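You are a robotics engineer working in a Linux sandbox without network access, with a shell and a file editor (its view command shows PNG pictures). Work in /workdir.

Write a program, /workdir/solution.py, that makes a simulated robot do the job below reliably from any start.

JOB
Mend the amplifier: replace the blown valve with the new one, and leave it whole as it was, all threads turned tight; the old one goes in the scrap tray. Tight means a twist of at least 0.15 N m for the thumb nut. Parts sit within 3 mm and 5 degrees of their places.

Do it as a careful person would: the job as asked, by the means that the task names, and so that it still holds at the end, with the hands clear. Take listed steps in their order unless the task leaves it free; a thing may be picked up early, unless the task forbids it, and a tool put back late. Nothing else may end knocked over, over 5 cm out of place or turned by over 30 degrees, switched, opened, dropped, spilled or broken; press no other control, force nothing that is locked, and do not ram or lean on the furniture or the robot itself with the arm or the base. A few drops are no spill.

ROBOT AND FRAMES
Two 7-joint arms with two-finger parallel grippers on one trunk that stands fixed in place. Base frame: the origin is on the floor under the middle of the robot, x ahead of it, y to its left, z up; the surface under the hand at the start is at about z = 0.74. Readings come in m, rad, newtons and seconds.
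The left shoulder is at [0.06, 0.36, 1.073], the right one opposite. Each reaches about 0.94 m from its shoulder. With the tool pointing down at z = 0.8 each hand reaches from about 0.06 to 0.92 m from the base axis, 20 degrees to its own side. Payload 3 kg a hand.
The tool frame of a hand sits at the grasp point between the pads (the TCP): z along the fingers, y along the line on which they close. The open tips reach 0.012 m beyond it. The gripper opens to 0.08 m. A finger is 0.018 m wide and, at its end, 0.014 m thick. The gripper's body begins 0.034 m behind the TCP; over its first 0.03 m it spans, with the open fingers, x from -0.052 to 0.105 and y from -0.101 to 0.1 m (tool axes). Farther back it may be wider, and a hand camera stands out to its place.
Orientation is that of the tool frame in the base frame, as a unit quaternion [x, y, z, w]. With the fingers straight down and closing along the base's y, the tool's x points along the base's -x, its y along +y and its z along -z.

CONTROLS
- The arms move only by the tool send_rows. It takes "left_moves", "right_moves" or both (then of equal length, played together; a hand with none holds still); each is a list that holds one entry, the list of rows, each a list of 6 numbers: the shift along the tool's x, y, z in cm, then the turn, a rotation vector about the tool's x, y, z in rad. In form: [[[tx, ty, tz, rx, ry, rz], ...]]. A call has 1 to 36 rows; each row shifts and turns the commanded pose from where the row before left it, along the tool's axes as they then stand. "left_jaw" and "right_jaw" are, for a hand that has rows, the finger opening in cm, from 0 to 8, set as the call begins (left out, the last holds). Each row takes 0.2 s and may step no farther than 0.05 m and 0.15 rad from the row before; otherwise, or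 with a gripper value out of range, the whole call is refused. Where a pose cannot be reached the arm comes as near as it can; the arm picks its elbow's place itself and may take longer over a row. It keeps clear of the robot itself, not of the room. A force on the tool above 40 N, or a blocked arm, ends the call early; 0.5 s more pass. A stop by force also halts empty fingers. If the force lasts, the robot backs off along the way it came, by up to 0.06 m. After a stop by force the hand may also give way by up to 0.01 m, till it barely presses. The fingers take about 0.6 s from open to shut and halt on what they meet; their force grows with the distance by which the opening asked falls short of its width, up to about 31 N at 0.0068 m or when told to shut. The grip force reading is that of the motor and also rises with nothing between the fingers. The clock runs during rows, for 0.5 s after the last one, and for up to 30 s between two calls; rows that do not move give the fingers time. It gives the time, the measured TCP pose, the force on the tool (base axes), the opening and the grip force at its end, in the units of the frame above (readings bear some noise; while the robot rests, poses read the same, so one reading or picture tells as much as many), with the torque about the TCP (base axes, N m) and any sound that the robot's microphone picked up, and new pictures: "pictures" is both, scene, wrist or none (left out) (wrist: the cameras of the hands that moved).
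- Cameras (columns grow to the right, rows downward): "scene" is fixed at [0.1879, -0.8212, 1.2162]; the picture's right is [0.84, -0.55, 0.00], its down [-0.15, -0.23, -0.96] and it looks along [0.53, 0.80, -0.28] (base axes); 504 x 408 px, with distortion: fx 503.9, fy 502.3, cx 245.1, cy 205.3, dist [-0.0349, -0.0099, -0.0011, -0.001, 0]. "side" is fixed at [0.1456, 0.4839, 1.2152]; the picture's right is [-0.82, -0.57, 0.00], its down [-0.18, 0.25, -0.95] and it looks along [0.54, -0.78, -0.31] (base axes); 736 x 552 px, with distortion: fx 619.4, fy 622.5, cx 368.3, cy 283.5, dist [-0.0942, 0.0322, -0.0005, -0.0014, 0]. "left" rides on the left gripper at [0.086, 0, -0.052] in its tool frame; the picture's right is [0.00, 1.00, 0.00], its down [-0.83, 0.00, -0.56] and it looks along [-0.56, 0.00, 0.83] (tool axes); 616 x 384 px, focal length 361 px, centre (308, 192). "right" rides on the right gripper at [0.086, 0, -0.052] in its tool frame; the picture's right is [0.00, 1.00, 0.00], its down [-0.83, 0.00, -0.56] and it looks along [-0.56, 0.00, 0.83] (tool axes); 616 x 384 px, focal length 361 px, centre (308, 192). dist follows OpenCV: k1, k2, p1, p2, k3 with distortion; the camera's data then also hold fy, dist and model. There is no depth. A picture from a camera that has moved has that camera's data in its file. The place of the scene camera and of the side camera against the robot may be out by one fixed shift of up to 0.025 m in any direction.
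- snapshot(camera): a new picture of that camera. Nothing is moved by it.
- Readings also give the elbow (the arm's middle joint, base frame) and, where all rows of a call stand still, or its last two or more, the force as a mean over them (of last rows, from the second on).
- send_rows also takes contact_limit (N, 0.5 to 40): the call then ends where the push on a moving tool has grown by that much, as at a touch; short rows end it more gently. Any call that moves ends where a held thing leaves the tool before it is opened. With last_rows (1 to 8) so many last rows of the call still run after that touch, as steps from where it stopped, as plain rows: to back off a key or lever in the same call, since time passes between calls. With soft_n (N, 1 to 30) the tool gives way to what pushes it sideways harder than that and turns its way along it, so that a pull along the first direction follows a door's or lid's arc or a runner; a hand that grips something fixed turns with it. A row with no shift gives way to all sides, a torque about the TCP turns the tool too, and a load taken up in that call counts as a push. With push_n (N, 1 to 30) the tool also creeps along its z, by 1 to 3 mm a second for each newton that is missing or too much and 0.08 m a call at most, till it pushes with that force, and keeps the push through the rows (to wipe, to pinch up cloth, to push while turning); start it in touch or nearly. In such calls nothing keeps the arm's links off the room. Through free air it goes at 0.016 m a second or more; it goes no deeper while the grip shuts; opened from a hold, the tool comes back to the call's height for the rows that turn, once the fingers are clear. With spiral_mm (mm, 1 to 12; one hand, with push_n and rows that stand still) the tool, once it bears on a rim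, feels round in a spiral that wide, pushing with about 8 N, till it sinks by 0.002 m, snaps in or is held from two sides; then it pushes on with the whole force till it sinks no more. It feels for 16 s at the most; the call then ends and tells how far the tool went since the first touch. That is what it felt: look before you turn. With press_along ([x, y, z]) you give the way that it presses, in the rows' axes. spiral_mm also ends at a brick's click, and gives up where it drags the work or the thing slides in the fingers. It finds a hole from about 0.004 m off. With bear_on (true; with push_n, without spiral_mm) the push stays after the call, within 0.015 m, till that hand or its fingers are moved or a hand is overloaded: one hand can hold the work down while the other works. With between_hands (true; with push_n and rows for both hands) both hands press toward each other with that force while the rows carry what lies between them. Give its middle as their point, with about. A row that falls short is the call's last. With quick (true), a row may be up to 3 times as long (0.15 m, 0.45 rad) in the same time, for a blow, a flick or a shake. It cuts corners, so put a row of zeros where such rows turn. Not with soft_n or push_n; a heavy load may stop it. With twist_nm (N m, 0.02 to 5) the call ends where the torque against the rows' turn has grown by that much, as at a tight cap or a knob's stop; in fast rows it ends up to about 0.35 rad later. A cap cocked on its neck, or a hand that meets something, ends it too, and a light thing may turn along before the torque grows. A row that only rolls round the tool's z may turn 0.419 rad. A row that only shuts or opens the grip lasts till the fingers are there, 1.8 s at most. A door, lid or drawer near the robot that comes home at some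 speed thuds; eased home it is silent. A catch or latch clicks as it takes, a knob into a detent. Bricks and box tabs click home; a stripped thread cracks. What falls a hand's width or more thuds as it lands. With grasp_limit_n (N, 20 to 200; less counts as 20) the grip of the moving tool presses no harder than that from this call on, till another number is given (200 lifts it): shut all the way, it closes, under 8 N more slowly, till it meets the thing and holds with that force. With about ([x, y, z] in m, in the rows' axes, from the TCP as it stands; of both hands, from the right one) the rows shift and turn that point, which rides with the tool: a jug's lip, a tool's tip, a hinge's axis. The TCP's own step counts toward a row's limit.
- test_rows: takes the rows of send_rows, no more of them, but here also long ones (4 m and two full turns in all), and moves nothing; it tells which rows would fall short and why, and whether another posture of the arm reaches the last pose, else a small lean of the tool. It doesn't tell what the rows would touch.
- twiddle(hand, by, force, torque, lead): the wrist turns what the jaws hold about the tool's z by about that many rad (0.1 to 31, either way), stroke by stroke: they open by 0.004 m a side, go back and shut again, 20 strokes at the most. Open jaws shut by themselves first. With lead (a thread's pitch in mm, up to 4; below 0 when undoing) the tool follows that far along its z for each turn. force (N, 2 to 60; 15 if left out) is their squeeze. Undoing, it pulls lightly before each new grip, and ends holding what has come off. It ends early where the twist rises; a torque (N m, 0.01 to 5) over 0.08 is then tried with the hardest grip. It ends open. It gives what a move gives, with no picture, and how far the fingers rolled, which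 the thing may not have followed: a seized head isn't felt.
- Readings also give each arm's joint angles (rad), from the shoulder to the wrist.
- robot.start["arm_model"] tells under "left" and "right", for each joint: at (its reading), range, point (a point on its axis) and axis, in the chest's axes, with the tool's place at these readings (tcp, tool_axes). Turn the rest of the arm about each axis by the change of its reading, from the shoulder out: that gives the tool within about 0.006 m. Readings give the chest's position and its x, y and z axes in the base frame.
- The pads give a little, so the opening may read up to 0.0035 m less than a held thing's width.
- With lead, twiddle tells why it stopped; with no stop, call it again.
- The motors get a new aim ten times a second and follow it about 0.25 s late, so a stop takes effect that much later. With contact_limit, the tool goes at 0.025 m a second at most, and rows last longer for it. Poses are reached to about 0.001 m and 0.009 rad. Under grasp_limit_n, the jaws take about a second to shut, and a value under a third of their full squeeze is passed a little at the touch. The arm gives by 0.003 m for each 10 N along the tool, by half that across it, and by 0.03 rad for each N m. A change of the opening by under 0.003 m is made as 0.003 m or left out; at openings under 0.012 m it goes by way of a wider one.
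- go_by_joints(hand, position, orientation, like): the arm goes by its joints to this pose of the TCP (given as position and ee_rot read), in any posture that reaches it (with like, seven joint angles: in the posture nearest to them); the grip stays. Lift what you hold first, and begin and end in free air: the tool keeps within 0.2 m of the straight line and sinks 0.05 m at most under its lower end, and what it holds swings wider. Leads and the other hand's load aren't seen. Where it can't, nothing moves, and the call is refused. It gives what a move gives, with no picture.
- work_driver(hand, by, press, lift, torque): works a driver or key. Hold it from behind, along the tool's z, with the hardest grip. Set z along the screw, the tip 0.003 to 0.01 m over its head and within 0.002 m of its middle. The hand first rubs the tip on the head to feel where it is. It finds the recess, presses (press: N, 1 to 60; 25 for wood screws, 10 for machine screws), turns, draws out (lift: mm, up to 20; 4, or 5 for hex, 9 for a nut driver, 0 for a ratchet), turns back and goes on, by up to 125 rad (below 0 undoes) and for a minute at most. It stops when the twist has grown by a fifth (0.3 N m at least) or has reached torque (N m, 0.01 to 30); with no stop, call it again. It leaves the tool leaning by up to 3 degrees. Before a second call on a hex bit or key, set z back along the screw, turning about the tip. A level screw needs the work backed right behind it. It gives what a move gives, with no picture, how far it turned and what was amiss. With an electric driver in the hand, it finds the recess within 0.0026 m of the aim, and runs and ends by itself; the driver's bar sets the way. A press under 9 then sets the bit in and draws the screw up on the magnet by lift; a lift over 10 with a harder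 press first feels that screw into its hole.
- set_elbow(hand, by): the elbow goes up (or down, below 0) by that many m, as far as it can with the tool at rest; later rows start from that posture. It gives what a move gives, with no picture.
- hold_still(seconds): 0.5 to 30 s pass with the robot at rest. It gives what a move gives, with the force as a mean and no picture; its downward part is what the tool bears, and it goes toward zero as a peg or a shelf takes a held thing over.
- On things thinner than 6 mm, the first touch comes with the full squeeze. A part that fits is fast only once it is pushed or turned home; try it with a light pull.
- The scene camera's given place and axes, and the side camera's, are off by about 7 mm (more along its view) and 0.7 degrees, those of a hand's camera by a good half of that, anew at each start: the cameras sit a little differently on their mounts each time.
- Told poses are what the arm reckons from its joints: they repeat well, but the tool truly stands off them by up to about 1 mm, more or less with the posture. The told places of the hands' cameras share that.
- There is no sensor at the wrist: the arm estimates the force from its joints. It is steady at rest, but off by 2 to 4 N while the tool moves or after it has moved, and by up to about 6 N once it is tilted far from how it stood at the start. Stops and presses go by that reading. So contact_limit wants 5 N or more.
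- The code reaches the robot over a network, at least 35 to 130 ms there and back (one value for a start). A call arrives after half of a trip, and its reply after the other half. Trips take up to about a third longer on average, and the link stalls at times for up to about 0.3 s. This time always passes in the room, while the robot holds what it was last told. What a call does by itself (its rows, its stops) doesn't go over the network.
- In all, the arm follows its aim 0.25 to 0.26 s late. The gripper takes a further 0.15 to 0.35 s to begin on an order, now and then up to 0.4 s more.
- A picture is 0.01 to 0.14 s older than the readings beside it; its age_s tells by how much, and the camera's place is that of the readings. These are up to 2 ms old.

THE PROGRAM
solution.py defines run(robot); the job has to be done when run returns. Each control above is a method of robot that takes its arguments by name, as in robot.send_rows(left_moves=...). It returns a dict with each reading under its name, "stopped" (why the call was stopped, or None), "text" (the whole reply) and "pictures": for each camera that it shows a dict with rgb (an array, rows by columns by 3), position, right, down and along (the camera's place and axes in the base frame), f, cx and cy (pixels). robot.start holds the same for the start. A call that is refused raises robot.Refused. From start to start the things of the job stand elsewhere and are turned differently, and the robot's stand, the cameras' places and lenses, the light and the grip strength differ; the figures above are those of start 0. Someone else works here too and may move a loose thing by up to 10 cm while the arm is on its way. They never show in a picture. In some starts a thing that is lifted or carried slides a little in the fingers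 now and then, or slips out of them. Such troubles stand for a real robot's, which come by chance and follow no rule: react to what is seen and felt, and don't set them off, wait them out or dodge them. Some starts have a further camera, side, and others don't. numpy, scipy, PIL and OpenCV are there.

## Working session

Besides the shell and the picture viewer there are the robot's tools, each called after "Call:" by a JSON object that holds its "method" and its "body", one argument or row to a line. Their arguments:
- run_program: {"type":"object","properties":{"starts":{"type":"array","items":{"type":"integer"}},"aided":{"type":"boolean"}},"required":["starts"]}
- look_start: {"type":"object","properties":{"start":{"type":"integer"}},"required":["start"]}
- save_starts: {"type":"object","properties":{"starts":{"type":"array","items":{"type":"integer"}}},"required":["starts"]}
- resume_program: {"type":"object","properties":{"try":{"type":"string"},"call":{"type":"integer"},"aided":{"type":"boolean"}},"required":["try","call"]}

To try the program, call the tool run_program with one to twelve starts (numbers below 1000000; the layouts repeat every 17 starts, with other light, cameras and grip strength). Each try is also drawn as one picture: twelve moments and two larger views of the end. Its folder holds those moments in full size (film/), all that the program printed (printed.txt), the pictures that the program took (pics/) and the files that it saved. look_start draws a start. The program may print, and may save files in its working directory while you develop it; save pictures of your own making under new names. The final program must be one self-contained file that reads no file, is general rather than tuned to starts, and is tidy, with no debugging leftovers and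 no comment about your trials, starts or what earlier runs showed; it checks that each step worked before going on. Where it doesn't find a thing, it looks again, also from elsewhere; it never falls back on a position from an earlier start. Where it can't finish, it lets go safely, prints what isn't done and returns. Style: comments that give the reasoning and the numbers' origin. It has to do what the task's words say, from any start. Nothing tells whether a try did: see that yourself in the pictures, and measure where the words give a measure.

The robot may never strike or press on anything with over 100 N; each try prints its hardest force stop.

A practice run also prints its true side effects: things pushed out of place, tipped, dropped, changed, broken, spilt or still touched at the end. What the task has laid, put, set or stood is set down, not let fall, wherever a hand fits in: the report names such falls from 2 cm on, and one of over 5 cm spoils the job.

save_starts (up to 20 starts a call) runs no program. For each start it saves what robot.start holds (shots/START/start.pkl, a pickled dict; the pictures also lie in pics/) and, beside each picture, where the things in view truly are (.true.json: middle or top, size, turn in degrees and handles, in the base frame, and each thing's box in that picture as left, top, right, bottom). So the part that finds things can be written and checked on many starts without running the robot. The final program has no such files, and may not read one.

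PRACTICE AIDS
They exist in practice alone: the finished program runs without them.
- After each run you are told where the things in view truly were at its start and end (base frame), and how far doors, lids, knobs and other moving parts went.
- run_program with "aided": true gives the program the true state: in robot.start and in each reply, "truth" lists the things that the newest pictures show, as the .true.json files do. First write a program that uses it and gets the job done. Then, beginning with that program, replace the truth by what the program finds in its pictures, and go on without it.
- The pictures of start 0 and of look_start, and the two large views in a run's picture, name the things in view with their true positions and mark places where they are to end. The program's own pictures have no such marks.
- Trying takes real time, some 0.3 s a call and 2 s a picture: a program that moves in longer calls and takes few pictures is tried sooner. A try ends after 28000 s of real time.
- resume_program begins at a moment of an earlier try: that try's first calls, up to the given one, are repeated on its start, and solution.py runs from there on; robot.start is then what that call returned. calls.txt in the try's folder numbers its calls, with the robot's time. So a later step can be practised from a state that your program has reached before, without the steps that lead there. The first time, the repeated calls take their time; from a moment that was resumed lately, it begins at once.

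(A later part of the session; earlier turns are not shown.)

```bash
cd /workdir; sed -n 420,860p main.py
```

```text
        wood = np.median(view.sample(view.light, view.project(holder(HOLDER.points * [0.85, 0.85, 1]))))
        if valve.support > 0.5 and apart(valve.p, holder.p) < 0.008 and dome_light(view, valve) < 0.7 * wood:
            valve.score = holder.score * valve.support
            found.append(valve)
    return sorted(found, key=lambda pose: -pose.score)


def mark_yaw(view, valve):
    """The valve's yaw by the white stripe on its base (0: stripe towards -x), or None."""
    eye = view.camera.p - valve.p
    a = math.atan2(eye[1], eye[0]) + np.radians(np.arange(-75, 76))
    rings = [valve.p + np.stack([BASE_R * np.cos(a), BASE_R * np.sin(a), 0 * a + z], 1) for z in (0.018, 0.021, 0.024, 0.027)]
    # The stripe, 14 degrees wide, runs up the whole base, which a glint does not.
    light = np.min(view.sample(view.light, view.project(np.array(rings))), 0)
    flank = np.maximum(light[:-30], light[30:])
    i = int(np.argmax((light[15:-15] + 5) / (flank + 5)))
    if light[i + 15] + 5 < 1.2 * (flank[i] + 5):
        return None
    weight = np.maximum(light[i:i + 31] - (light[i + 15] + flank[i]) / 2, 0)
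    return wrap(float(weight @ a[i:i + 31] / weight.sum()) + PI)


def bare_bench(view, X, Y):
    """Which cells of the bench's plane lie in a wide, even, bright stretch with nothing on it."""
    image = cv2.GaussianBlur(view.rgb, (0, 0), 2)  # wide enough to wipe out the wood's grain
    logs, grey = np.log(image + 25), image.mean(2)
    slope = np.sqrt((cv2.Sobel(logs, -1, 1, 0) ** 2 + cv2.Sobel(logs, -1, 0, 1) ** 2).max(2)) / 8
    even = (slope < 0.022) & (grey > 0.4 * np.percentile(grey, 80))  # the floor is far darker
    even = cv2.erode(even * view.usable, np.ones((3, 3)))
    cells = view.sample(even, view.project(np.stack([X, Y, np.full_like(X, BENCH)], -1))) > 0.99
    cells = cv2.morphologyEx(cells.astype(np.uint8), cv2.MORPH_OPEN, np.ones((4, 4), np.uint8))
    _, labels, stats, _ = cv2.connectedComponentsWithStats(cells, connectivity=4)
    wide = stats[:, cv2.CC_STAT_AREA] * (X[1, 0] - X[0, 0]) ** 2 > 0.008  # more than a loose thing's top
    return wide[labels] & (labels > 0)


# ---------------------------------------------------------------------------- moving

class Hand:
    """One arm: straight moves to absolute poses, moves till touch, and its camera."""

    def __init__(self, robot, readings, name):
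        self.robot, self.readings, self.name = robot, readings, name
        self.side = 1 if name == "left" else -1
        self.shoulder = (0.06, 0.36 * self.side)
        self.rest = tool((0.3, 0.62 * self.side, 1.15), 0)
        self.aim = self.pose  # rows count from the commanded pose, so it is kept track of
        self.mount = np.zeros(6)  # the camera's error on its mount
        self.amp = None  # the amplifier's frame as this arm reckons it
        self.panel = None  # where this camera sees the panel in that frame
        self.load = None

    def read(self, key):
        return self.readings[f"{self.name}_{key}"]

    @property
    def pose(self):
        return Pose(self.read("position"), Rotation.from_quat(self.read("ee_rot")).as_matrix())

    def call(self, control, **arguments):
        reply = getattr(self.robot, control)(**arguments)
        self.readings.update(reply)
        return reply

    def look(self, past_load=True):
        view = View(self.call("snapshot", camera=self.name)["pictures"][self.name], self.mount)
        half = self.read("opening") / 2
        for side in (1, -1):
            finger = itertools.product((-0.012, 0.012), (side * (half - 0.001), side * (half + 0.026)), (-0.03, 0.013))
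            view.hide(self.pose(list(finger)))
        if self.load and past_load:
            view.hide((self.pose @ self.load.held)(self.load.solid))
        return view

    def distance(self, p):
        return apart(p, self.shoulder)

    def bearing(self, p):
        return math.atan2(p[1] - self.shoulder[1], p[0] - self.shoulder[0])

    def easy_yaw(self, p):
        """The tool's yaw at which the last joint stands in its middle."""
        return self.bearing(p) + self.side * WRIST_MIDDLE

    def send(self, rows, jaw=None, free=False, **options):
        """Play rows; free says that nothing is touched, so the measured pose tells the aim."""
        if jaw is not None:
            options[f"{self.name}_jaw"] = 100 * jaw
        for first in range(0, len(rows), 36):
            batch, start = np.array(rows[first:first + 36], float), self.aim
            for row in batch:
                self.aim = self.aim.nudged(row * [0.01, 0.01, 0.01, 1, 1, 1])
            reply = self.call("send_rows", **{f"{self.name}_moves": [batch.tolist()]}, **options)
            pose, way = self.pose, self.aim.p - start.p
            if "row's line" in (reply["stopped"] or "") and way @ way > 1e-12:
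                self.aim = Pose(start.p + way * (way @ (pose.p - start.p)) / (way @ way), self.aim.R)
            elif reply["stopped"] or "push_n" in options:
                self.aim = pose
            elif free:  # small differences are mostly the joints' friction, large ones a row that fell short
                shift, twist = self.aim.inv()(pose.p), self.aim.turn_to(pose)
                self.aim = self.aim.nudged(np.r_[shift * (1 if np.linalg.norm(shift) > 0.003 else 0.4),
                                                 twist * (1 if np.linalg.norm(twist) > 0.025 else 0.4)])
            if self.load and self.read("opening") < self.load.width - 0.005:
                part, self.load = self.load, None
                part.pose, part.lost = self.pose @ part.held, True
                raise Slipped(f"the {part.name} slipped out of the fingers")
            if reply["stopped"]:
                break
        return reply

    @staticmethod
    def line(start, goal, step):
        twist, way = start.turn_to(goal), goal.p - start.p
        n = max(1, math.ceil(max(np.linalg.norm(way) / step, np.linalg.norm(twist) / 0.145)))
        return [np.r_[100 * way @ start.R @ turn(twist * i / n) / n, twist / n] for i in range(n)]

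    @staticmethod
    def rolls(angle):
        n = math.ceil(abs(angle) / 0.41)
        return [[0, 0, 0, 0, 0, angle / n] for _ in range(n)]

    def routes(self, goal, step):
        """Ways to a pose; an upright tool may turn either way round, the wrist's easier way first."""
        start, change = self.aim, wrap(goal.yaw - self.aim.yaw)
        if abs(change) < 0.3 or max(start.tilt, goal.tilt) > 0.3:
            yield self.line(start, goal, step)
        if max(start.tilt, goal.tilt) > 0.3:
            return
        swing = self.easy_yaw(goal.p) - self.easy_yaw(start.p)
        wrist = self.read("joint angles")[6] - WRIST_MIDDLE
        most = min(2.5, 0.14 * np.linalg.norm(goal.p - start.p) / step)
        for angle in sorted(change + 2 * PI * np.arange(-1, 2), key=lambda a: abs(wrist + self.side * (a - swing)))[:2]:
            rest = angle - np.clip(angle, -most, most)
            yield self.rolls(-rest) + self.line(start @ Pose(R=rz(-rest)), goal, step)
            yield self.line(start, goal @ Pose(R=rz(rest)), step) + self.rolls(-rest)

    def in_reach(self, rows):
        rows = np.array(rows[:36], float).tolist()
        return "every row is in reach" in self.robot.test_rows(**{f"{self.name}_moves": [rows]})["text"]

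    def route(self, goal, step=0.045):
        return next((rows for rows in self.routes(goal, step) if len(rows) < 3 or self.in_reach(rows)), None)

    def swing(self, goal):
        """Go by the joints, into the posture that has the elbow straight up.

        Along rows the elbow drifts till a joint meets its end, and the arm's errors drift with it.
        """
        wrist = WRIST_MIDDLE + self.side * wrap(goal.yaw - self.easy_yaw(goal.p))
        with contextlib.suppress(self.robot.Refused):  # rows may still get there
            self.call("go_by_joints", hand=self.name, position=goal.p.tolist(),
                      orientation=Rotation.from_matrix(goal.R).as_quat().tolist(),
                      like=[-self.side * self.bearing(goal.p), 0.2, 0, 1.8, 0, 1.5, wrist])
            self.aim = self.pose

    def move(self, goal, step=0.045, jaw=None, exact=False):
        """Go through free air and make sure of arriving; exact takes out the last half millimetre."""
        stopped = self.send(self.route(goal, step) or next(self.routes(goal, step)), jaw, free=True)["stopped"]
        for _ in range(3):
            off, askew = np.linalg.norm(goal.p - self.pose.p), np.linalg.norm(self.pose.turn_to(goal))
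            if stopped or off < (0.0005 if exact else 0.003) and askew < (0.005 if exact else 0.03):
                break
            if exact:
                self.aim = self.pose
            stopped = self.send(next(self.routes(goal, step)), free=True)["stopped"]
        if stopped or np.linalg.norm(goal.p - self.pose.p) > 0.004 or np.linalg.norm(self.pose.turn_to(goal)) > 0.05:
            raise Trouble(f"the {self.name} hand did not get to {goal.p.round(3)}: {stopped or 'out of reach'}")

    def travel(self, goal, jaw=None, exact=False, via=None):
        """Up, across over the tallest thing (the cage's handle, 0.2 m) with 2 cm to spare, and down.

        A load goes in straight lines where it can; a way by the joints may sag by 5 cm, so it starts higher.
        """
        safe = BENCH + 0.22 + (self.load.hang if self.load else 0.012)
        if apart(goal.p, self.aim.p) > 0.02 or np.linalg.norm(self.aim.turn_to(goal)) > 0.2:
            high, top = safe + 0.04, goal.level(max(safe, goal.p[2]))
            self.rise(safe if self.load else high)
            if via is not None:
                self.move(Pose(at(via, safe), self.aim.R))
            if not (self.load and self.route(top)):
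                self.rise(high)
                self.swing(goal.level(max(high, goal.p[2])))
            self.move(top, jaw=jaw)
            if goal.p[2] >= safe and not exact:
                return
        if goal.p[2] < self.aim.p[2] - 0.005 and goal.p[2] < safe:
            if self.lower(goal, step=0.01, limit=10) > 0.005:
                self.move(self.aim.level(safe), 0.02)
                raise Trouble(f"something is in the way at {goal.p.round(3)}")
        self.move(goal, 0.02, jaw, exact)

    def rise(self, z):
        if self.aim.p[2] < z - 0.004:
            self.move(self.aim.level(z), 0.03)

    def lower(self, goal, beyond=0.0, step=0.002, limit=6):
        """Go down to a pose, or by beyond past it, till a touch; tells how far above it that ends.

        The force reading wanders by some 4 N in motion, so an early stop is tried once more.
        """
        for _ in range(2):
            stopped = self.send(self.line(self.aim, goal.raised(-beyond), step), contact_limit=limit)["stopped"]
            if not stopped or self.pose.p[2] - goal.p[2] < 0.003:
                break
            self.send(self.line(self.aim, self.aim.raised(0.002), step))
        return self.pose.p[2] - goal.p[2]

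    def shift(self, height):
        return self.send(self.line(self.aim, self.aim.raised(height), 0.002))

    def push(self, force, seconds=2.0, **options):
        return self.send([[0] * 6] * round(seconds / 0.2), push_n=force, **options)

    def grip(self, opening):
        self.send([[0] * 6], opening)
        return self.read("opening")


# The gripper as boxes in the tool's frame: body, camera and plug, wrist, and the joint behind it.
GRIPPER = np.array([[(-0.028, -0.102, -0.10), (0.028, 0.102, -0.034)],
                    [(-0.052, -0.025, -0.11), (0.105, 0.025, -0.036)],
                    [(-0.050, -0.050, -0.20), (0.050, 0.050, -0.100)],
                    [(-0.110, -0.110, -0.27), (0.110, 0.110, -0.170)]])


def clearance(pose, opening, points):
    """How far the gripper, with its fingers this wide, stays from the points."""
    fingers = np.array([[(-0.01, y - 0.008, -0.034), (0.01, y + 0.008, 0.012)]
                        for y in (-opening / 2 - 0.008, opening / 2 + 0.008)])
    local = pose.inv()(points)
    gaps = [np.maximum(np.maximum(low - local, local - high), 0) for low, high in [*GRIPPER, *fingers]]
    return min(np.linalg.norm(gap, axis=1).min(initial=1.0) for gap in gaps)


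# ---------------------------------------------------------------------------- the job

class Part:
    """A thing of the job: how it looks, how it is gripped, and where it is."""

    def __init__(self, name, face, solid, grip=0.0, width=0.0, yaws=(), edges=None, clear=0.025):
        self.name, self.face, self.solid = name, face, solid
        self.held_edges = edges
        self.grip, self.width, self.yaws = grip, width, yaws  # the TCP's height over the foot; yaws to grip at
        self.jaw = width + 0.02
        self.top = solid[:, 2].max()
        self.hang = max(grip, 0.012)  # how far it, or the finger tips, reach below the TCP
        self.clear = clear  # the lift that frees it from its seat
        self.pose = None  # where it stands
        self.held = None  # its pose in the tool's frame
        self.seat = None  # where it belongs, in the amplifier's frame
        self.spot = None  # where it waits
        self.seated = False
        self.risen = 0.0  # how far up its thread a nut is
        self.lost = False

    @property
    def edges(self):
        """Those that show while it is held."""
        return self.held_edges or self.face.edges


def nut(name):
    return Part(name, NUT, block(0.025, 0.025, 0.014), NUT.height, 0.024, np.arange(12) * PI / 6)


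def valve(name):
    # The glass has flats 22.5 degrees apart; gripped across two of them it does not twist.
    # On a diagonal the gripper clears the studs, and no stud hides the valve from the camera.
    return Part(name, None, block(0.03, 0.03, 0.092), 0.075, 0.0275, np.radians([45, -45, 135, -135]), valve_edges)


# The chassis, the transformers behind the cage, and the three studs.
AMPLIFIER = np.vstack([block(0.158, 0.268, CHASSIS_TOP, (0.038, 0)), block(0.065, 0.18, 0.133, (0.077, 0)),
                       block(0.006, 0.006, 0.158), *(block(0.006, 0.006, 0.185, (0, y)) for y in (-STUD_Y, STUD_Y))])
CELL = 0.005  # of the bench's map


class Job:
    def __init__(self, robot):
        self.failures = (Trouble, Slipped, robot.Refused)
        readings = dict(robot.start)
        self.hands = [Hand(robot, readings, name) for name in ("left", "right")]
        self.active = self.hands[0]
        self.cage_nuts = [nut("right cage nut"), nut("left cage nut")]
        self.retainer_nut = nut("retainer's nut")
        self.cage = Part("cage", CAGE, np.vstack([block(0.066, 0.236, 0.125), block(0.014, 0.066, 0.149)]),
                         0.140, 0.014, (PI / 2, -PI / 2), held_cage_edges, clear=0.145)
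        self.retainer = Part("retainer", RETAINER, block(0.034, 0.132, 0.008), 0.0125, 0.034, (PI / 2, -PI / 2))
        self.old, self.good, self.spare = valve("blown valve"), valve("good valve"), valve("new valve")
        self.tray = Part("scrap tray", TRAY, block(0.13, 0.11, 0.035))
        self.nuts = [*self.cage_nuts, self.retainer_nut]
        self.parts = [*self.nuts, self.cage, self.retainer, self.old, self.good, self.spare, self.tray]
        for part, y, z in ((self.cage_nuts[0], -STUD_Y, CAGE_TOP), (self.cage_nuts[1], STUD_Y, CAGE_TOP),
                           (self.cage, 0, CHASSIS_TOP), (self.retainer, 0, RETAINER_SEAT),
                           (self.retainer_nut, 0, RETAINER_SEAT + RETAINER.height),
                           (self.old, -SOCKET_Y, VALVE_SEAT), (self.good, SOCKET_Y, VALVE_SEAT)):
            part.seat, part.seated = Pose((0, y, z)), True
        self.amp = None
        self.X, self.Y = np.meshgrid(np.arange(0.2, 0.9, CELL), np.arange(-0.7, 0.7, CELL), indexing="ij")
        self.bare = np.zeros(self.X.shape, bool)
        self.inland = None  # each cell's distance from the bench's edge
        self.clutter = np.zeros((0, 3))
        self.doubts = []  # what is amiss but does not keep the amplifier from being closed

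    # -- hands

    def use(self, hand):
        """One hand works at a time; the other waits out at its side."""
        for other in self.hands:
            if other is not hand and apart(other.pose.p, other.rest.p) > 0.02:
                other.travel(other.rest)
        self.active = hand
        return hand

    def nearest(self, *places):
        """Of the hands whose camera has been measured, the one that has to stretch least."""
        return min((hand for hand in self.hands if hand.amp), key=lambda hand: max(map(hand.distance, places)))

    def obstacles(self, *but):
        return np.vstack([self.amp(AMPLIFIER)] + [p.pose(p.solid) for p in self.parts if p.pose and p not in but])

    @staticmethod
    def grip_room(grip, part, points):
        """The gripper's clearance in a grip from above; what lies under its tips is not in the way."""
        near = (points[:, 2] > grip.p[2] - 0.011) & (np.hypot(*(points - grip.p).T[:2]) < 0.2)
        return clearance(grip, part.jaw, points[near])

    def grip_yaw(self, hand, part, *poses):
        """The yaw against the part that keeps the gripper clear at these poses, the first above all, and the wrist at ease."""
        points = self.obstacles(part)

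        def merit(yaw):
            grips = [pose @ tool((0, 0, part.grip), yaw) for pose in poses]
            known, unknown = ([min(0.012, self.grip_room(grip, part, p)) for grip in grips] for p in (points, self.clutter))
            strain = max(abs(wrap(grip.yaw - hand.easy_yaw(grip.p))) for grip in grips)
            return 2 * (known[0] + min(known)) + 0.5 * min(unknown) - 0.001 * strain - 0.01 * (strain > 2.6)

        yaw = max(part.yaws, key=merit)
        if self.grip_room(poses[0] @ tool((0, 0, part.grip), yaw), part, points) < 0.002:
            raise Trouble(f"there is no room for the gripper at the {part.name}")
        return yaw

    # -- the bench and the amplifier

    def survey(self):
        """Find the amplifier by its two cage nuts, the tray, the spare, and bare bench."""
        best = {}
        for places in (((0.58, 0.17), (0.28, 0.22)), ((0.48, 0.0), (0.66, 0.3)), ((0.45, 0.45), (0.68, 0.1))):
            for hand, (x, y) in itertools.product(self.hands, places):
                self.use(hand).travel(tool((x, y * hand.side, 1.17), 0), jaw=0.08)
                view = hand.look()
                self.bare |= bare_bench(view, self.X, self.Y)
                middle = at((x + 0.15, y * hand.side), BENCH)
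                for key, found in (("amplifier", self.search_amp(view, middle, 0.35)),
                                   ("tray", [t for t in search(view, TRAY, middle, 0.35) if t.score > 0.55]),
                                   ("spare", search_spare(view, middle, 0.35))):
                    if found and (key not in best or found[0].score > best[key].score):
                        best[key] = found[0]
            if len(best) == 3:
                self.amp, self.tray.pose, self.spare.pose = best["amplifier"], best["tray"], best["spare"]
                return
        raise Trouble(f"of the amplifier, the tray and the spare, only these are to be seen: {sorted(best)}")

    @staticmethod
    def amp_frame(a, b):
        """From the two cage nuts; the front is the side that faces the robot."""
        a, b = sorted((a, b), key=lambda p: p[1])
        return Pose(at((a + b) / 2, BENCH), rz(math.atan2(a[0] - b[0], b[1] - a[1])))

    def search_amp(self, view, centre, radius):
        """Pairs of nuts that lie as far apart as the studs, on a dark plate; a red panel speaks for them."""
        found = []
        for a, b in itertools.combinations(search(view, NUT, at(centre, BENCH + CAGE_TOP), radius, count=8), 2):
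            amp = self.amp_frame(a.p, b.p)
            plate = view.project(amp(np.c_[outline(0.03, 0.15), np.full(180, CAGE_TOP)]))
            amp.score = a.score + b.score + view.sample(red(view), view.project(amp(PANEL))).mean()
            if abs(apart(a.p, b.p) - 2 * STUD_Y) < 0.015 and view.sample(dark_grey(view), plate).mean() > 0.4:
                found.append(amp)
        return sorted(found, key=lambda pose: -pose.score)

    def calibrate(self, hand):
        """Measure how the camera sits on the hand, and with that where the studs are.

        The camera is some 4 mm and 0.4 degrees off its told place, more along its view, and a
        nut's hole forgives 1 mm. Seen with the hand rolled to all sides, a nut stays put only
        with the true mounting.
        """
        top = BENCH + CAGE_TOP + NUT.height
        tops = np.array([at(self.amp(part.seat.p), top) for part in self.cage_nuts])
        sightings = []

        def misses(x):
            out = [x[:6] / [0.003, 0.003, 0.008, 0.006, 0.006, 0.006], [(apart(x[6:], x[8:]) - 2 * STUD_Y) / 0.0005]]
            for view, i, pixel in sightings:
                view.camera = view.told.nudged(x[:6])
                out.append((view.project(at(x[6 + 2 * i:], top)) - pixel) / 0.5)
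            return np.concatenate(out)

        def sight(pose):
            """Add a picture and solve anew; gives the middling miss in pixels."""
            with contextlib.suppress(Trouble):  # a picture from as near as the arm gets will do
                hand.travel(pose, jaw=0.08)
            view = hand.look()
            for i, p in enumerate(tops):
                for found in search(view, NUT, p - NUT.height * UP, 0.025, count=1):
                    found = fit([view], NUT.edges, found, (0.005, 0.005, 0.01, 0, 0, 0))
                    if found.support > 0.7:
                        sightings.append((view, i, view.project(found(NUT.height * UP))))
            if not sightings:
                raise Trouble("the cage's nuts are not where they were seen")
            x = least_squares(misses, np.r_[hand.mount, tops[:, :2].ravel()], x_scale=0.001, loss="soft_l1").x
            hand.mount, tops[:, :2] = x[:6], x[6:].reshape(2, 2)
            return 0.5 * np.median(abs(misses(x)[7:]))

        self.use(hand)
        for swing, distance in ((0, 0.26), (0.8, 0.26), (-0.8, 0.26), (0, 0.18)):
            miss = sight(watching(tops.mean(0), self.amp.yaw + swing, distance))
        for p, swing in itertools.product(tops, (-2.1, -0.7, 0.7, 2.1)):
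            if hand.distance(p) < REACH:
                miss = sight(tool(p + 0.045 * UP, hand.easy_yaw(p) + swing))
        if len(sightings) < 8 or miss > 1 or abs(apart(*tops) - 2 * STUD_Y) > 0.003:
            raise Trouble(f"the {hand.name} camera's pictures of the nuts do not agree")
        hand.amp = self.amp_frame(*tops)
        panel = self.see_panel(hand)
        hand.panel = panel and hand.amp.inv() @ panel

    def see_panel(self, hand):
        views = list(self.views(hand, hand.amp((FRONT, 0, 0.03)), hand.amp.yaw, ((0.3, 0.36, 0.8), (-0.3, 0.36, 0.8))))
        return search_panel(views, hand.amp) if len(views) == 2 else None

    def follow_amp(self, hand):
        """If the amplifier has been shifted, shift all that is known of it likewise."""
        panel = hand.panel and self.see_panel(hand)
        motion = panel and panel @ (hand.amp @ hand.panel).inv()
        if motion and max(apart(p, motion(p)) for p in hand.amp(PANEL)) > 0.002:  # less may be the pictures' noise
            for owner in (self, *self.hands):
                owner.amp = owner.amp and motion @ owner.amp
            for part in self.parts:
                if part.seated:
                    part.pose = motion @ part.pose
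```

```bash
cd /workdir; sed -n 860,1220p main.py
```

```text
    def map_bench(self):
        """Tell the bench from the drop before it; what stands on it unknown may be 0.11 m tall."""
        # Behind its edge all is bench, and a gap of up to 0.2 m in that edge is a thing on it.
        bench = np.maximum.accumulate(cv2.morphologyEx(self.bare.astype(np.uint8), cv2.MORPH_CLOSE, np.ones((1, 41))))
        self.inland = cv2.distanceTransform(bench, cv2.DIST_L2, 5) * CELL
        unknown = bench * ~self.bare * (self.distances(self.obstacles()) > 0.04)
        unknown = cv2.morphologyEx(unknown, cv2.MORPH_OPEN, np.ones((5, 5)))[::3, ::3] > 0
        x, y = self.X[::3, ::3][unknown], self.Y[::3, ::3][unknown]
        self.clutter = np.vstack([np.c_[x, y, np.full(len(x), BENCH + z)] for z in (0.03, 0.07, 0.11)])

    def cells(self, points):
        cells = np.round((points[:, :2] - [self.X[0, 0], self.Y[0, 0]]) / CELL).astype(int)
        return tuple(np.clip(cells, 0, np.array(self.X.shape) - 1).T)

    def distances(self, points):
        """Each cell's level distance from the nearest of the points."""
        empty = np.ones(self.X.shape, np.uint8)
        empty[self.cells(points)] = 0
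        return cv2.distanceTransform(empty, cv2.DIST_L2, 5) * CELL

    def free_spot(self, part, holder=None):
        """Bare bench near a part's seat, in reach, away from the edge, and with room for the gripper."""
        home = self.amp(part.seat.p)
        waiting = [other for other in self.parts if other.spot and other is not part]
        # The cage is off the amplifier only while its own nuts lie still, so it is not in the gripper's way there.
        solids = [o.solid * [1, 1, 0] if o is self.cage and part in self.cage_nuts else o.solid for o in waiting]
        points = np.vstack([self.obstacles(part), self.clutter, *(o.spot(solid) for o, solid in zip(waiting, solids))])
        room = np.minimum(cv2.distanceTransform(self.bare.astype(np.uint8), cv2.DIST_L2, 5) * CELL, self.inland - 0.03)
        room = np.minimum(room, self.distances(points) - 0.005)
        if part is self.cage:  # so tall a thing must leave the gripper's half width free round the others
            others = [self.tray.pose.p, self.spare.pose.p, *(o.spot.p for o in waiting if o not in self.cage_nuts)]
            room = np.minimum(room, self.distances(np.array(others)) - 0.105)
        ranges = {hand: np.hypot(self.X - hand.shoulder[0], self.Y - hand.shoulder[1]) for hand in self.hands}
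        fitters = [hand for hand in self.hands if hand is self.nearest(home) or hand.amp and hand.distance(home) < REACH]
        stretch = np.maximum(np.min([ranges[hand] for hand in fitters], 0), ranges.get(holder, 0))
        open_ = (np.minimum(*ranges.values()) > NEAR) & (stretch < REACH + 0.025 * (part is not self.cage))
        open_ &= self.distances(points[points[:, 2] > BENCH + 0.045]) > 0.055
        choices = []
        for yaw in self.amp.yaw + (np.arange(-1, 3) * PI / 4 if part.face.period else np.zeros(1)):
            foot = np.zeros((61, 61), np.uint8)
            foot[tuple(np.round(Pose(R=rz(yaw))(part.solid)[:, :2] / CELL).astype(int).T + 30)] = 1
            margin = cv2.erode(room.astype(np.float32), foot, borderValue=0)
            merit = np.minimum(margin, 0.025) - 0.1 * np.hypot(self.X - home[0], self.Y - home[1]) - 0.002 * abs(yaw)
            merit -= 0.5 * np.maximum(stretch - (REACH - 0.07), 0)  # someone may move it farther off
            merit += 0.2 * np.minimum(self.inland, 0.15) * (part in self.nuts)  # a nut that slips may roll
            fits = open_ & (margin > 0.005)
            choices += [(merit[i, j], self.X[i, j], self.Y[i, j], yaw) for i, j in 2 * np.argwhere(fits[::2, ::2])]
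        best = None
        for merit, x, y, yaw in sorted(choices, reverse=True):
            if best and merit < best.merit:
                break
            spot = Pose((x, y, BENCH), rz(yaw))
            free = np.array([self.grip_room(spot @ tool((0, 0, part.grip), a), part, points) > 0.01 for a in part.yaws])
            # A nut is best gripped twice, crosswise.
            spot.merit = merit - 0.05 * (part in self.nuts and not any(free & np.roll(free, 3)))
            if any(free) and (not best or spot.merit > best.merit):
                best = spot
        if not best:
            raise Trouble(f"there is no room for the {part.name}")
        return best

    def plan_spots(self):
        """Whichever part chooses first may crowd out the others, so several orders are compared."""
        plans = []
        for order in itertools.permutations(([self.cage], [self.retainer], self.nuts)):
            for part in self.parts:
                part.spot = None
            with contextlib.suppress(Trouble):
                for part in itertools.chain(*order):
                    part.spot = self.free_spot(part)
                plans.append({part: part.spot for part in self.parts if part.spot})
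        if not plans:
            raise Trouble("there is no room on the bench for the parts")
        for part, spot in max(plans, key=lambda plan: sum(spot.merit for spot in plan.values())).items():
            part.spot = spot

    def carry(self, hand, goal):
        """Take a load to a pose by a way that stays over the bench, so that a slip cannot end on the floor."""
        def over_bench(a, b):
            return self.inland[self.cells(np.linspace(a[:2], b[:2], 20))].min() > 0.04

        start, via = hand.aim.p, None
        if not over_bench(start, goal.p):
            corners = sorted(zip(self.X[::4, ::4].flat, self.Y[::4, ::4].flat), key=lambda p: apart(start, p) + apart(p, goal.p))
            via = next((p for p in corners[:400] if over_bench(start, p) and over_bench(p, goal.p)), None)
        hand.travel(goal, via=via)

    def prepare(self):
        self.survey()
        near, far = sorted(self.hands, key=lambda hand: hand.distance(self.amp.p))
        self.calibrate(near)
        self.amp = near.amp
        for part in self.parts:
            if part.seated:
                part.pose = self.amp @ part.seat
        if min(far.distance(part.pose.p) for part in self.cage_nuts) < REACH:
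            with contextlib.suppress(Trouble):  # the nearer hand may well do it alone
                self.calibrate(far)
        self.map_bench()
        self.plan_spots()

    # -- finding a part

    def sight(self, view, part, radius):
        """The part's pose in a picture, within radius of where it was, or None."""
        was = part.pose
        if not part.face:
            found = search_spare(view, was.p, radius) if part is self.spare and was.p[2] < BENCH + 0.03 else []
            found += [f for f in [upright_valve(view, was)] if f.support > 0.55]  # the hand may shade the holder
            return Pose(found[0].p, was.R) if found else None
        found = self.search_part(view, part, was.p, radius)
        if part.face.period:  # a half turn looks the same
            found = [f.turned(wrap(f.yaw - was.yaw, PI) + was.yaw - f.yaw) for f in found]
            # From close by too little of a large thing shows for the search, but enough for its edges.
            found += [f for f in [fit([view], part.face.edges, was, (0.002, 0.002, 0, 0, 0, 0.02), reaches=(8, 5, 3, 2))]
                      if f.support > 0.4]
        elif found:
            part.face = found[0].face
        return found[0] if found else None

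    def search_part(self, view, part, centre, radius):
        """Which way up a loose nut lies is only sure from close by, where it is looked at last."""
        if part not in self.nuts:
            return search(view, part.face, centre, radius)
        found = [pose for face in ((NUT,) if part.seated else (NUT, UPTURNED)) for pose in search(view, face, centre, radius)
                 if not self.is_other_nut(part, pose)]
        return sorted(found, key=lambda pose: 0.07 * (pose.face is UPTURNED) - pose.support)

    def is_other_nut(self, part, pose):
        return part in self.nuts and any(n is not part and apart(pose.p, n.pose.p) < 0.015 for n in self.nuts)

    def watch(self, hand, target, yaw, distance, slant=None):
        """A picture of the target from this far, or from as much farther as keeps the gripper clear."""
        points = np.vstack([self.obstacles(), self.clutter])
        slant = slant or (0.36 if hand.load else 0.59)  # a load covers the picture's middle
        while clearance(watching(target, yaw, distance, slant), 0.08, points) < 0.02:
            distance += 0.02
        hand.travel(watching(target, yaw, distance, slant), jaw=None if hand.load else 0.08)
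        return hand.look()

    def views(self, hand, target, yaw, stands):
        """Pictures from those of the stands (a swing round the target, a distance) that are in reach."""
        for swing, *stand in stands:
            with contextlib.suppress(Trouble):
                yield self.watch(hand, target, yaw + swing, *stand)

    def locate(self, hand, part, yaw):
        """Look where the part was; failing that from higher up, and then from other sides."""
        stands = (0, 0.33), (0, 0.4), (1.2, 0.4), (-1.2, 0.4), (0, 0.45)
        for view, radius in zip(self.views(hand, part.pose(part.top * UP), yaw, stands), (0.04, 0.16, 0.2, 0.2, 0.3)):
            found = self.sight(view, part, radius)
            if found:
                part.pose = found
                return
        part.lost = part is not self.tray
        raise Trouble(f"the {part.name} is not to be found")

    def triangulate(self, hand, part, target, distance, radius, heights):
        """The part's pose by pictures from three sides, wherever among these heights it stands, or None."""
        views = list(self.views(hand, target, hand.easy_yaw(target), [(a, distance) for a in (0, 0.9, -0.9)]))
        found = []
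        for centre in (at(target, z) for z in heights if views):
            guesses = [pose for view in views for pose in self.search_part(view, part, centre, radius)[:2]] if part.face else []
            for edges, guess in [(pose.face.edges, pose) for pose in guesses] if part.face else [(valve_edges, Pose(centre))]:
                found.append(fit(views, edges, guess, (0.005, 0.005, 0.005, 0.05, 0.05, 0.05), reaches=(8, 5, 3, 2)))
        return max((f for f in found if f.support > 0.55 and not self.is_other_nut(part, f)), key=lambda f: f.support, default=None)

    def find_fallen(self, hand, part):
        """Find a part that has slipped, at whatever height it came to rest."""
        was = part.pose
        for distance, radius in ((0.33, 0.08), (0.42, 0.25)):
            pose = self.triangulate(hand, part, at(was.p, BENCH + 0.05), distance, radius, np.arange(BENCH, was.p[2] + 0.005, 0.008))
            if pose and part in self.nuts:  # from afar, one that lies boss up passes for an upright one 4 mm lower
                pose = self.triangulate(hand, part, pose.p, 0.17, 0.012, pose.p[2] + np.array([-0.004, 0, 0.004])) or pose
            if pose:
                # The views give the height to 2 mm; what it may lie on gives it exactly.
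                floors = BENCH + np.array([0, TRAY_FLOOR, CHASSIS_TOP, CAGE_TOP, part.seat.p[2]])
                floor = floors[abs(floors - pose.p[2]).argmin()]
                period = part.face.period if part.face else 0
                part.pose = Pose(at(pose.p, floor if abs(floor - pose.p[2]) < 0.003 else pose.p[2]),
                                 rz(was.yaw + (wrap(pose.yaw - was.yaw, period) if period else 0)))
                part.lost = False
                return
        raise Trouble(f"the {part.name} fell and is not to be found")

    # -- taking and putting

    def take(self, part, goal):
        """Get a part into a hand that reaches its goal, from wherever it is by now; gives that hand."""
        if self.active.load:
            return self.active
        hand = self.use(self.nearest(part.pose.p, goal.p))
        if not part.seated:
            self.fetch(hand, part, goal)
            if part.face is UPTURNED:
                self.turn_over(hand, part)
                raise Trouble(f"the {part.name} lay upside down")
        elif part in self.nuts:
            self.unscrew(hand, part)
        else:
            self.take_off_seat(hand, part)
        return hand

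    def fetch(self, hand, part, goal):
        """Pick up a loose part, in a grip that also suits its goal."""
        if part.lost:
            self.find_fallen(hand, part)
        for _ in range(3):
            self.locate(hand, part, part.pose.yaw + self.grip_yaw(hand, part, part.pose))
            if part is self.spare:
                self.read_mark(hand, part)
            yaw = self.grip_yaw(hand, part, part.pose, part.pose.turned(PI / 2) if part in self.nuts else goal)
            hand.travel(part.pose @ tool((0, 0, part.top + 0.04), yaw), jaw=part.jaw)
            found = self.sight(hand.look(), part, 0.012)
            if found:  # or else it has been moved meanwhile
                part.pose = found
                if self.close_on(hand, part, yaw) and (part not in self.nuts or self.grip_across(hand, part, yaw + PI / 2)):
                    return self.lift(hand, part)
        part.lost = True
        raise Trouble(f"could not pick up the {part.name}")

    def grip_across(self, hand, part, yaw):
        """Take the nut anew from the side: the pads centre it to 0.3 mm, a picture along them only to 1.5 mm."""
        if self.grip_room(part.pose @ tool((0, 0, part.grip), yaw), part, self.obstacles(part)) < 0.004:
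            return True
        self.release(hand, part, part.pose)
        hand.travel(part.pose @ tool((0, 0, part.top + 0.04), yaw))
        return self.close_on(hand, part, yaw)

    def turn_over(self, giver, part):
        """Right a nut that is held boss up: the other hand takes it from its far side and stands it on the bench.

        The hands meet level and crosswise, midway between the shoulders, over the amplifier's
        front, and so high that the wrists (0.11 m thick) clear all that stands there.
        """
        taker = next(hand for hand in self.hands if hand is not giver)
        part.spot = self.free_spot(part, taker)
        meeting = np.array([self.amp.p[0] - 0.15, 0, BENCH + 0.35])
        starts = {hand: tool(meeting + [0, 0.22 * hand.side, 0], yaw) for hand, yaw in zip(self.hands, (0, PI / 2))}
        level = {hand: Pose(meeting, turn([-hand.side * PI / 2, 0, 0]) @ starts[hand].R) for hand in self.hands}
        self.carry(giver, starts[giver])
        taker.travel(starts[taker], jaw=part.jaw)
        try:
            for hand in (giver, taker):
                hand.move(level[hand].ahead(-0.06 * (hand is taker)), exact=True)
            self.check_hold(giver, part)
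            grip = Pose((giver.pose @ part.held).p, level[taker].R)
            taker.move(grip.ahead(-0.03), 0.01, exact=True)
            taker.send(taker.line(taker.aim, grip, 0.004), contact_limit=8)
            if abs(taker.grip(0) - part.width) > 0.003:
                taker.grip(part.jaw)
                raise Trouble(f"the other hand did not get hold of the {part.name}")
            giver.load, self.active, part.face = None, taker, NUT
            giver.grip(part.jaw)
            self.note_hold(taker, part, taker.pose @ tool((0, 0, part.grip), 0).inv())
        finally:
            for hand in sorted(self.hands, key=lambda hand: bool(hand.load)):
                hand.move(hand.aim.ahead(-0.06), 0.015)
                hand.move(starts[hand])
        self.set_down(self.use(taker), part)

    def take_off_seat(self, hand, part):
        part.pose = Pose(hand.amp(part.seat.p), part.pose.R)
        yaw = self.grip_yaw(hand, part, part.pose)
        hand.travel(part.pose @ tool((0, 0, part.top + 0.04), yaw), jaw=part.jaw)
        if not self.close_on(hand, part, yaw):
            raise Trouble(f"could not take hold of the {part.name}")
        self.lift(hand, part)

    def close_on(self, hand, part, yaw):
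        """From just above the part: go down, shut the fingers, and tell whether they hold it."""
        grip = part.pose @ tool((0, 0, part.grip), yaw)
        hand.move(grip.level(hand.aim.p[2]), jaw=part.jaw, exact=True)
        if hand.lower(grip, step=0.008, limit=8) < 0.003 and abs(hand.grip(0) - part.width) < 0.003:
            part.pose = Pose(hand.pose(hand.pose.inv()(part.pose.p) * [1, 0, 1]), part.pose.R)  # drawn to the pads' middle
            return True
        hand.grip(part.jaw)
        hand.move(hand.aim.raised(0.05), 0.015)
        return False

    def note_hold(self, hand, part, pose):
        """Look how a part that has just been gripped, at about this pose, sits in the fingers."""
        view = hand.look()
        # One picture cannot tell a shift along the pads from one in height: a nut's height is the less sure.
        play = (0, 0, 0.002, 0, 0, 0) if part in self.nuts else (0.003, 0.001, 0, 0, 0, 0.02)
        part.held = hand.pose.inv() @ fit([view], part.edges, hand.pose, play, hand.pose.inv() @ pose, (12, 6, 3, 2))
        part.first_held, part.first_seen = part.held, self.seen_in_hand(view, hand, part)
        hand.load, part.pose, part.seated = part, None, False

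    def lift(self, hand, part):
        """Raise the gripped part: slowly while it is on a stud or in a hole."""
        stood, seated, z = part.pose, part.seated, hand.pose.p[2]
        self.note_hold(hand, part, stood)
        hand.send(hand.line(hand.aim, hand.aim.raised(0.014), 0.002))
        if hand.pose.p[2] - z < 0.008:
            hand.send(hand.line(hand.aim, hand.aim.level(z), 0.002))
            self.release(hand, part, stood, seated)
            raise Trouble(f"the {part.name} does not come up")
        hand.move(hand.aim.level(z + part.clear), 0.015)

    @staticmethod
    def seen_in_hand(view, hand, part, slides=(0,)):
        """A part that hangs from the pads slides straight down; of fits that are about as good, the nearest is taken."""
        fits = [fit([view], part.edges, hand.pose.ahead(z), (0.0002, 0.0005, 0.004, 0.01, 0.01, 0.01), part.held, (6, 3, 2))
                for z in slides]
        best = max(fits, key=lambda pose: pose.support - 10 * np.linalg.norm(pose.p - hand.pose(part.held.p)))
        pose = hand.pose.inv() @ best
        pose.support = best.support
        return pose

    def check_hold(self, hand, part):
        """Look how the part sits by now, and tell whether that is as before; the model's own errors cancel out."""
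        before = part.held
        seen = self.seen_in_hand(hand.look(past_load=False), hand, part, 0.002 * np.arange(-1, 9))
        part.held = seen @ part.first_seen.inv() @ part.first_held
        return seen.support > 0.5 * part.first_seen.support and np.linalg.norm(part.held.p - before.p) < 0.002

    @staticmethod
    def release(hand, part, pose, seated=False):
        hand.load, part.pose, part.seated = None, pose, seated
        hand.grip(part.jaw)
        hand.move(hand.aim.raised(0.045), 0.015)

    def put_aside(self, part):
        self.set_down(self.take(part, part.spot), part)

    def set_down(self, hand, part):
        """Stand the held part on its spot, and see that it stands there."""
        try:
            yaw = part.spot.yaw + self.grip_yaw(hand, part, part.spot)
            spot = part.spot.turned(yaw - (part.spot @ part.held.inv()).yaw)
            self.carry(hand, (spot @ part.held.inv()).raised(0.03))
            self.check_hold(hand, part)
            goal = spot @ part.held.inv()
            hand.move(goal.raised(0.018), 0.01)
            if hand.lower(goal, 0.008) > 0.01:
                raise Trouble(f"something lies where the {part.name} was to wait")
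        except Trouble:  # the next attempt is made elsewhere
            self.bare &= self.distances(part.spot.p[None]) > 0.04
            part.spot = self.free_spot(part, hand)
            raise
        self.release(hand, part, spot)
        if not self.sight(hand.look(), part, 0.012):
            self.locate(hand, part, yaw)

    def bring_over_seat(self, hand, part, height):
        """Hold the part this high over its seat; gives the tool's pose with the part seated."""
        seat = hand.amp @ part.seat
        if part in self.nuts:
            seat = seat.turned(hand.easy_yaw(seat.p) - (seat @ part.held.inv()).yaw)
        self.carry(hand, (seat @ part.held.inv()).raised(max(height + 0.01, part.clear)))
        self.check_hold(hand, part)
        goal = seat @ part.held.inv()
        if part.clear > height + 0.02:
            hand.move(goal.raised(part.clear))
            if hand.lower(goal.raised(height + 0.004), step=0.01, limit=8) > 0.01:
                raise Trouble(f"the {part.name} meets something on its way down")
            self.check_hold(hand, part)
            goal = seat @ part.held.inv()
        hand.move(goal.raised(height), 0.01, exact=True)
```

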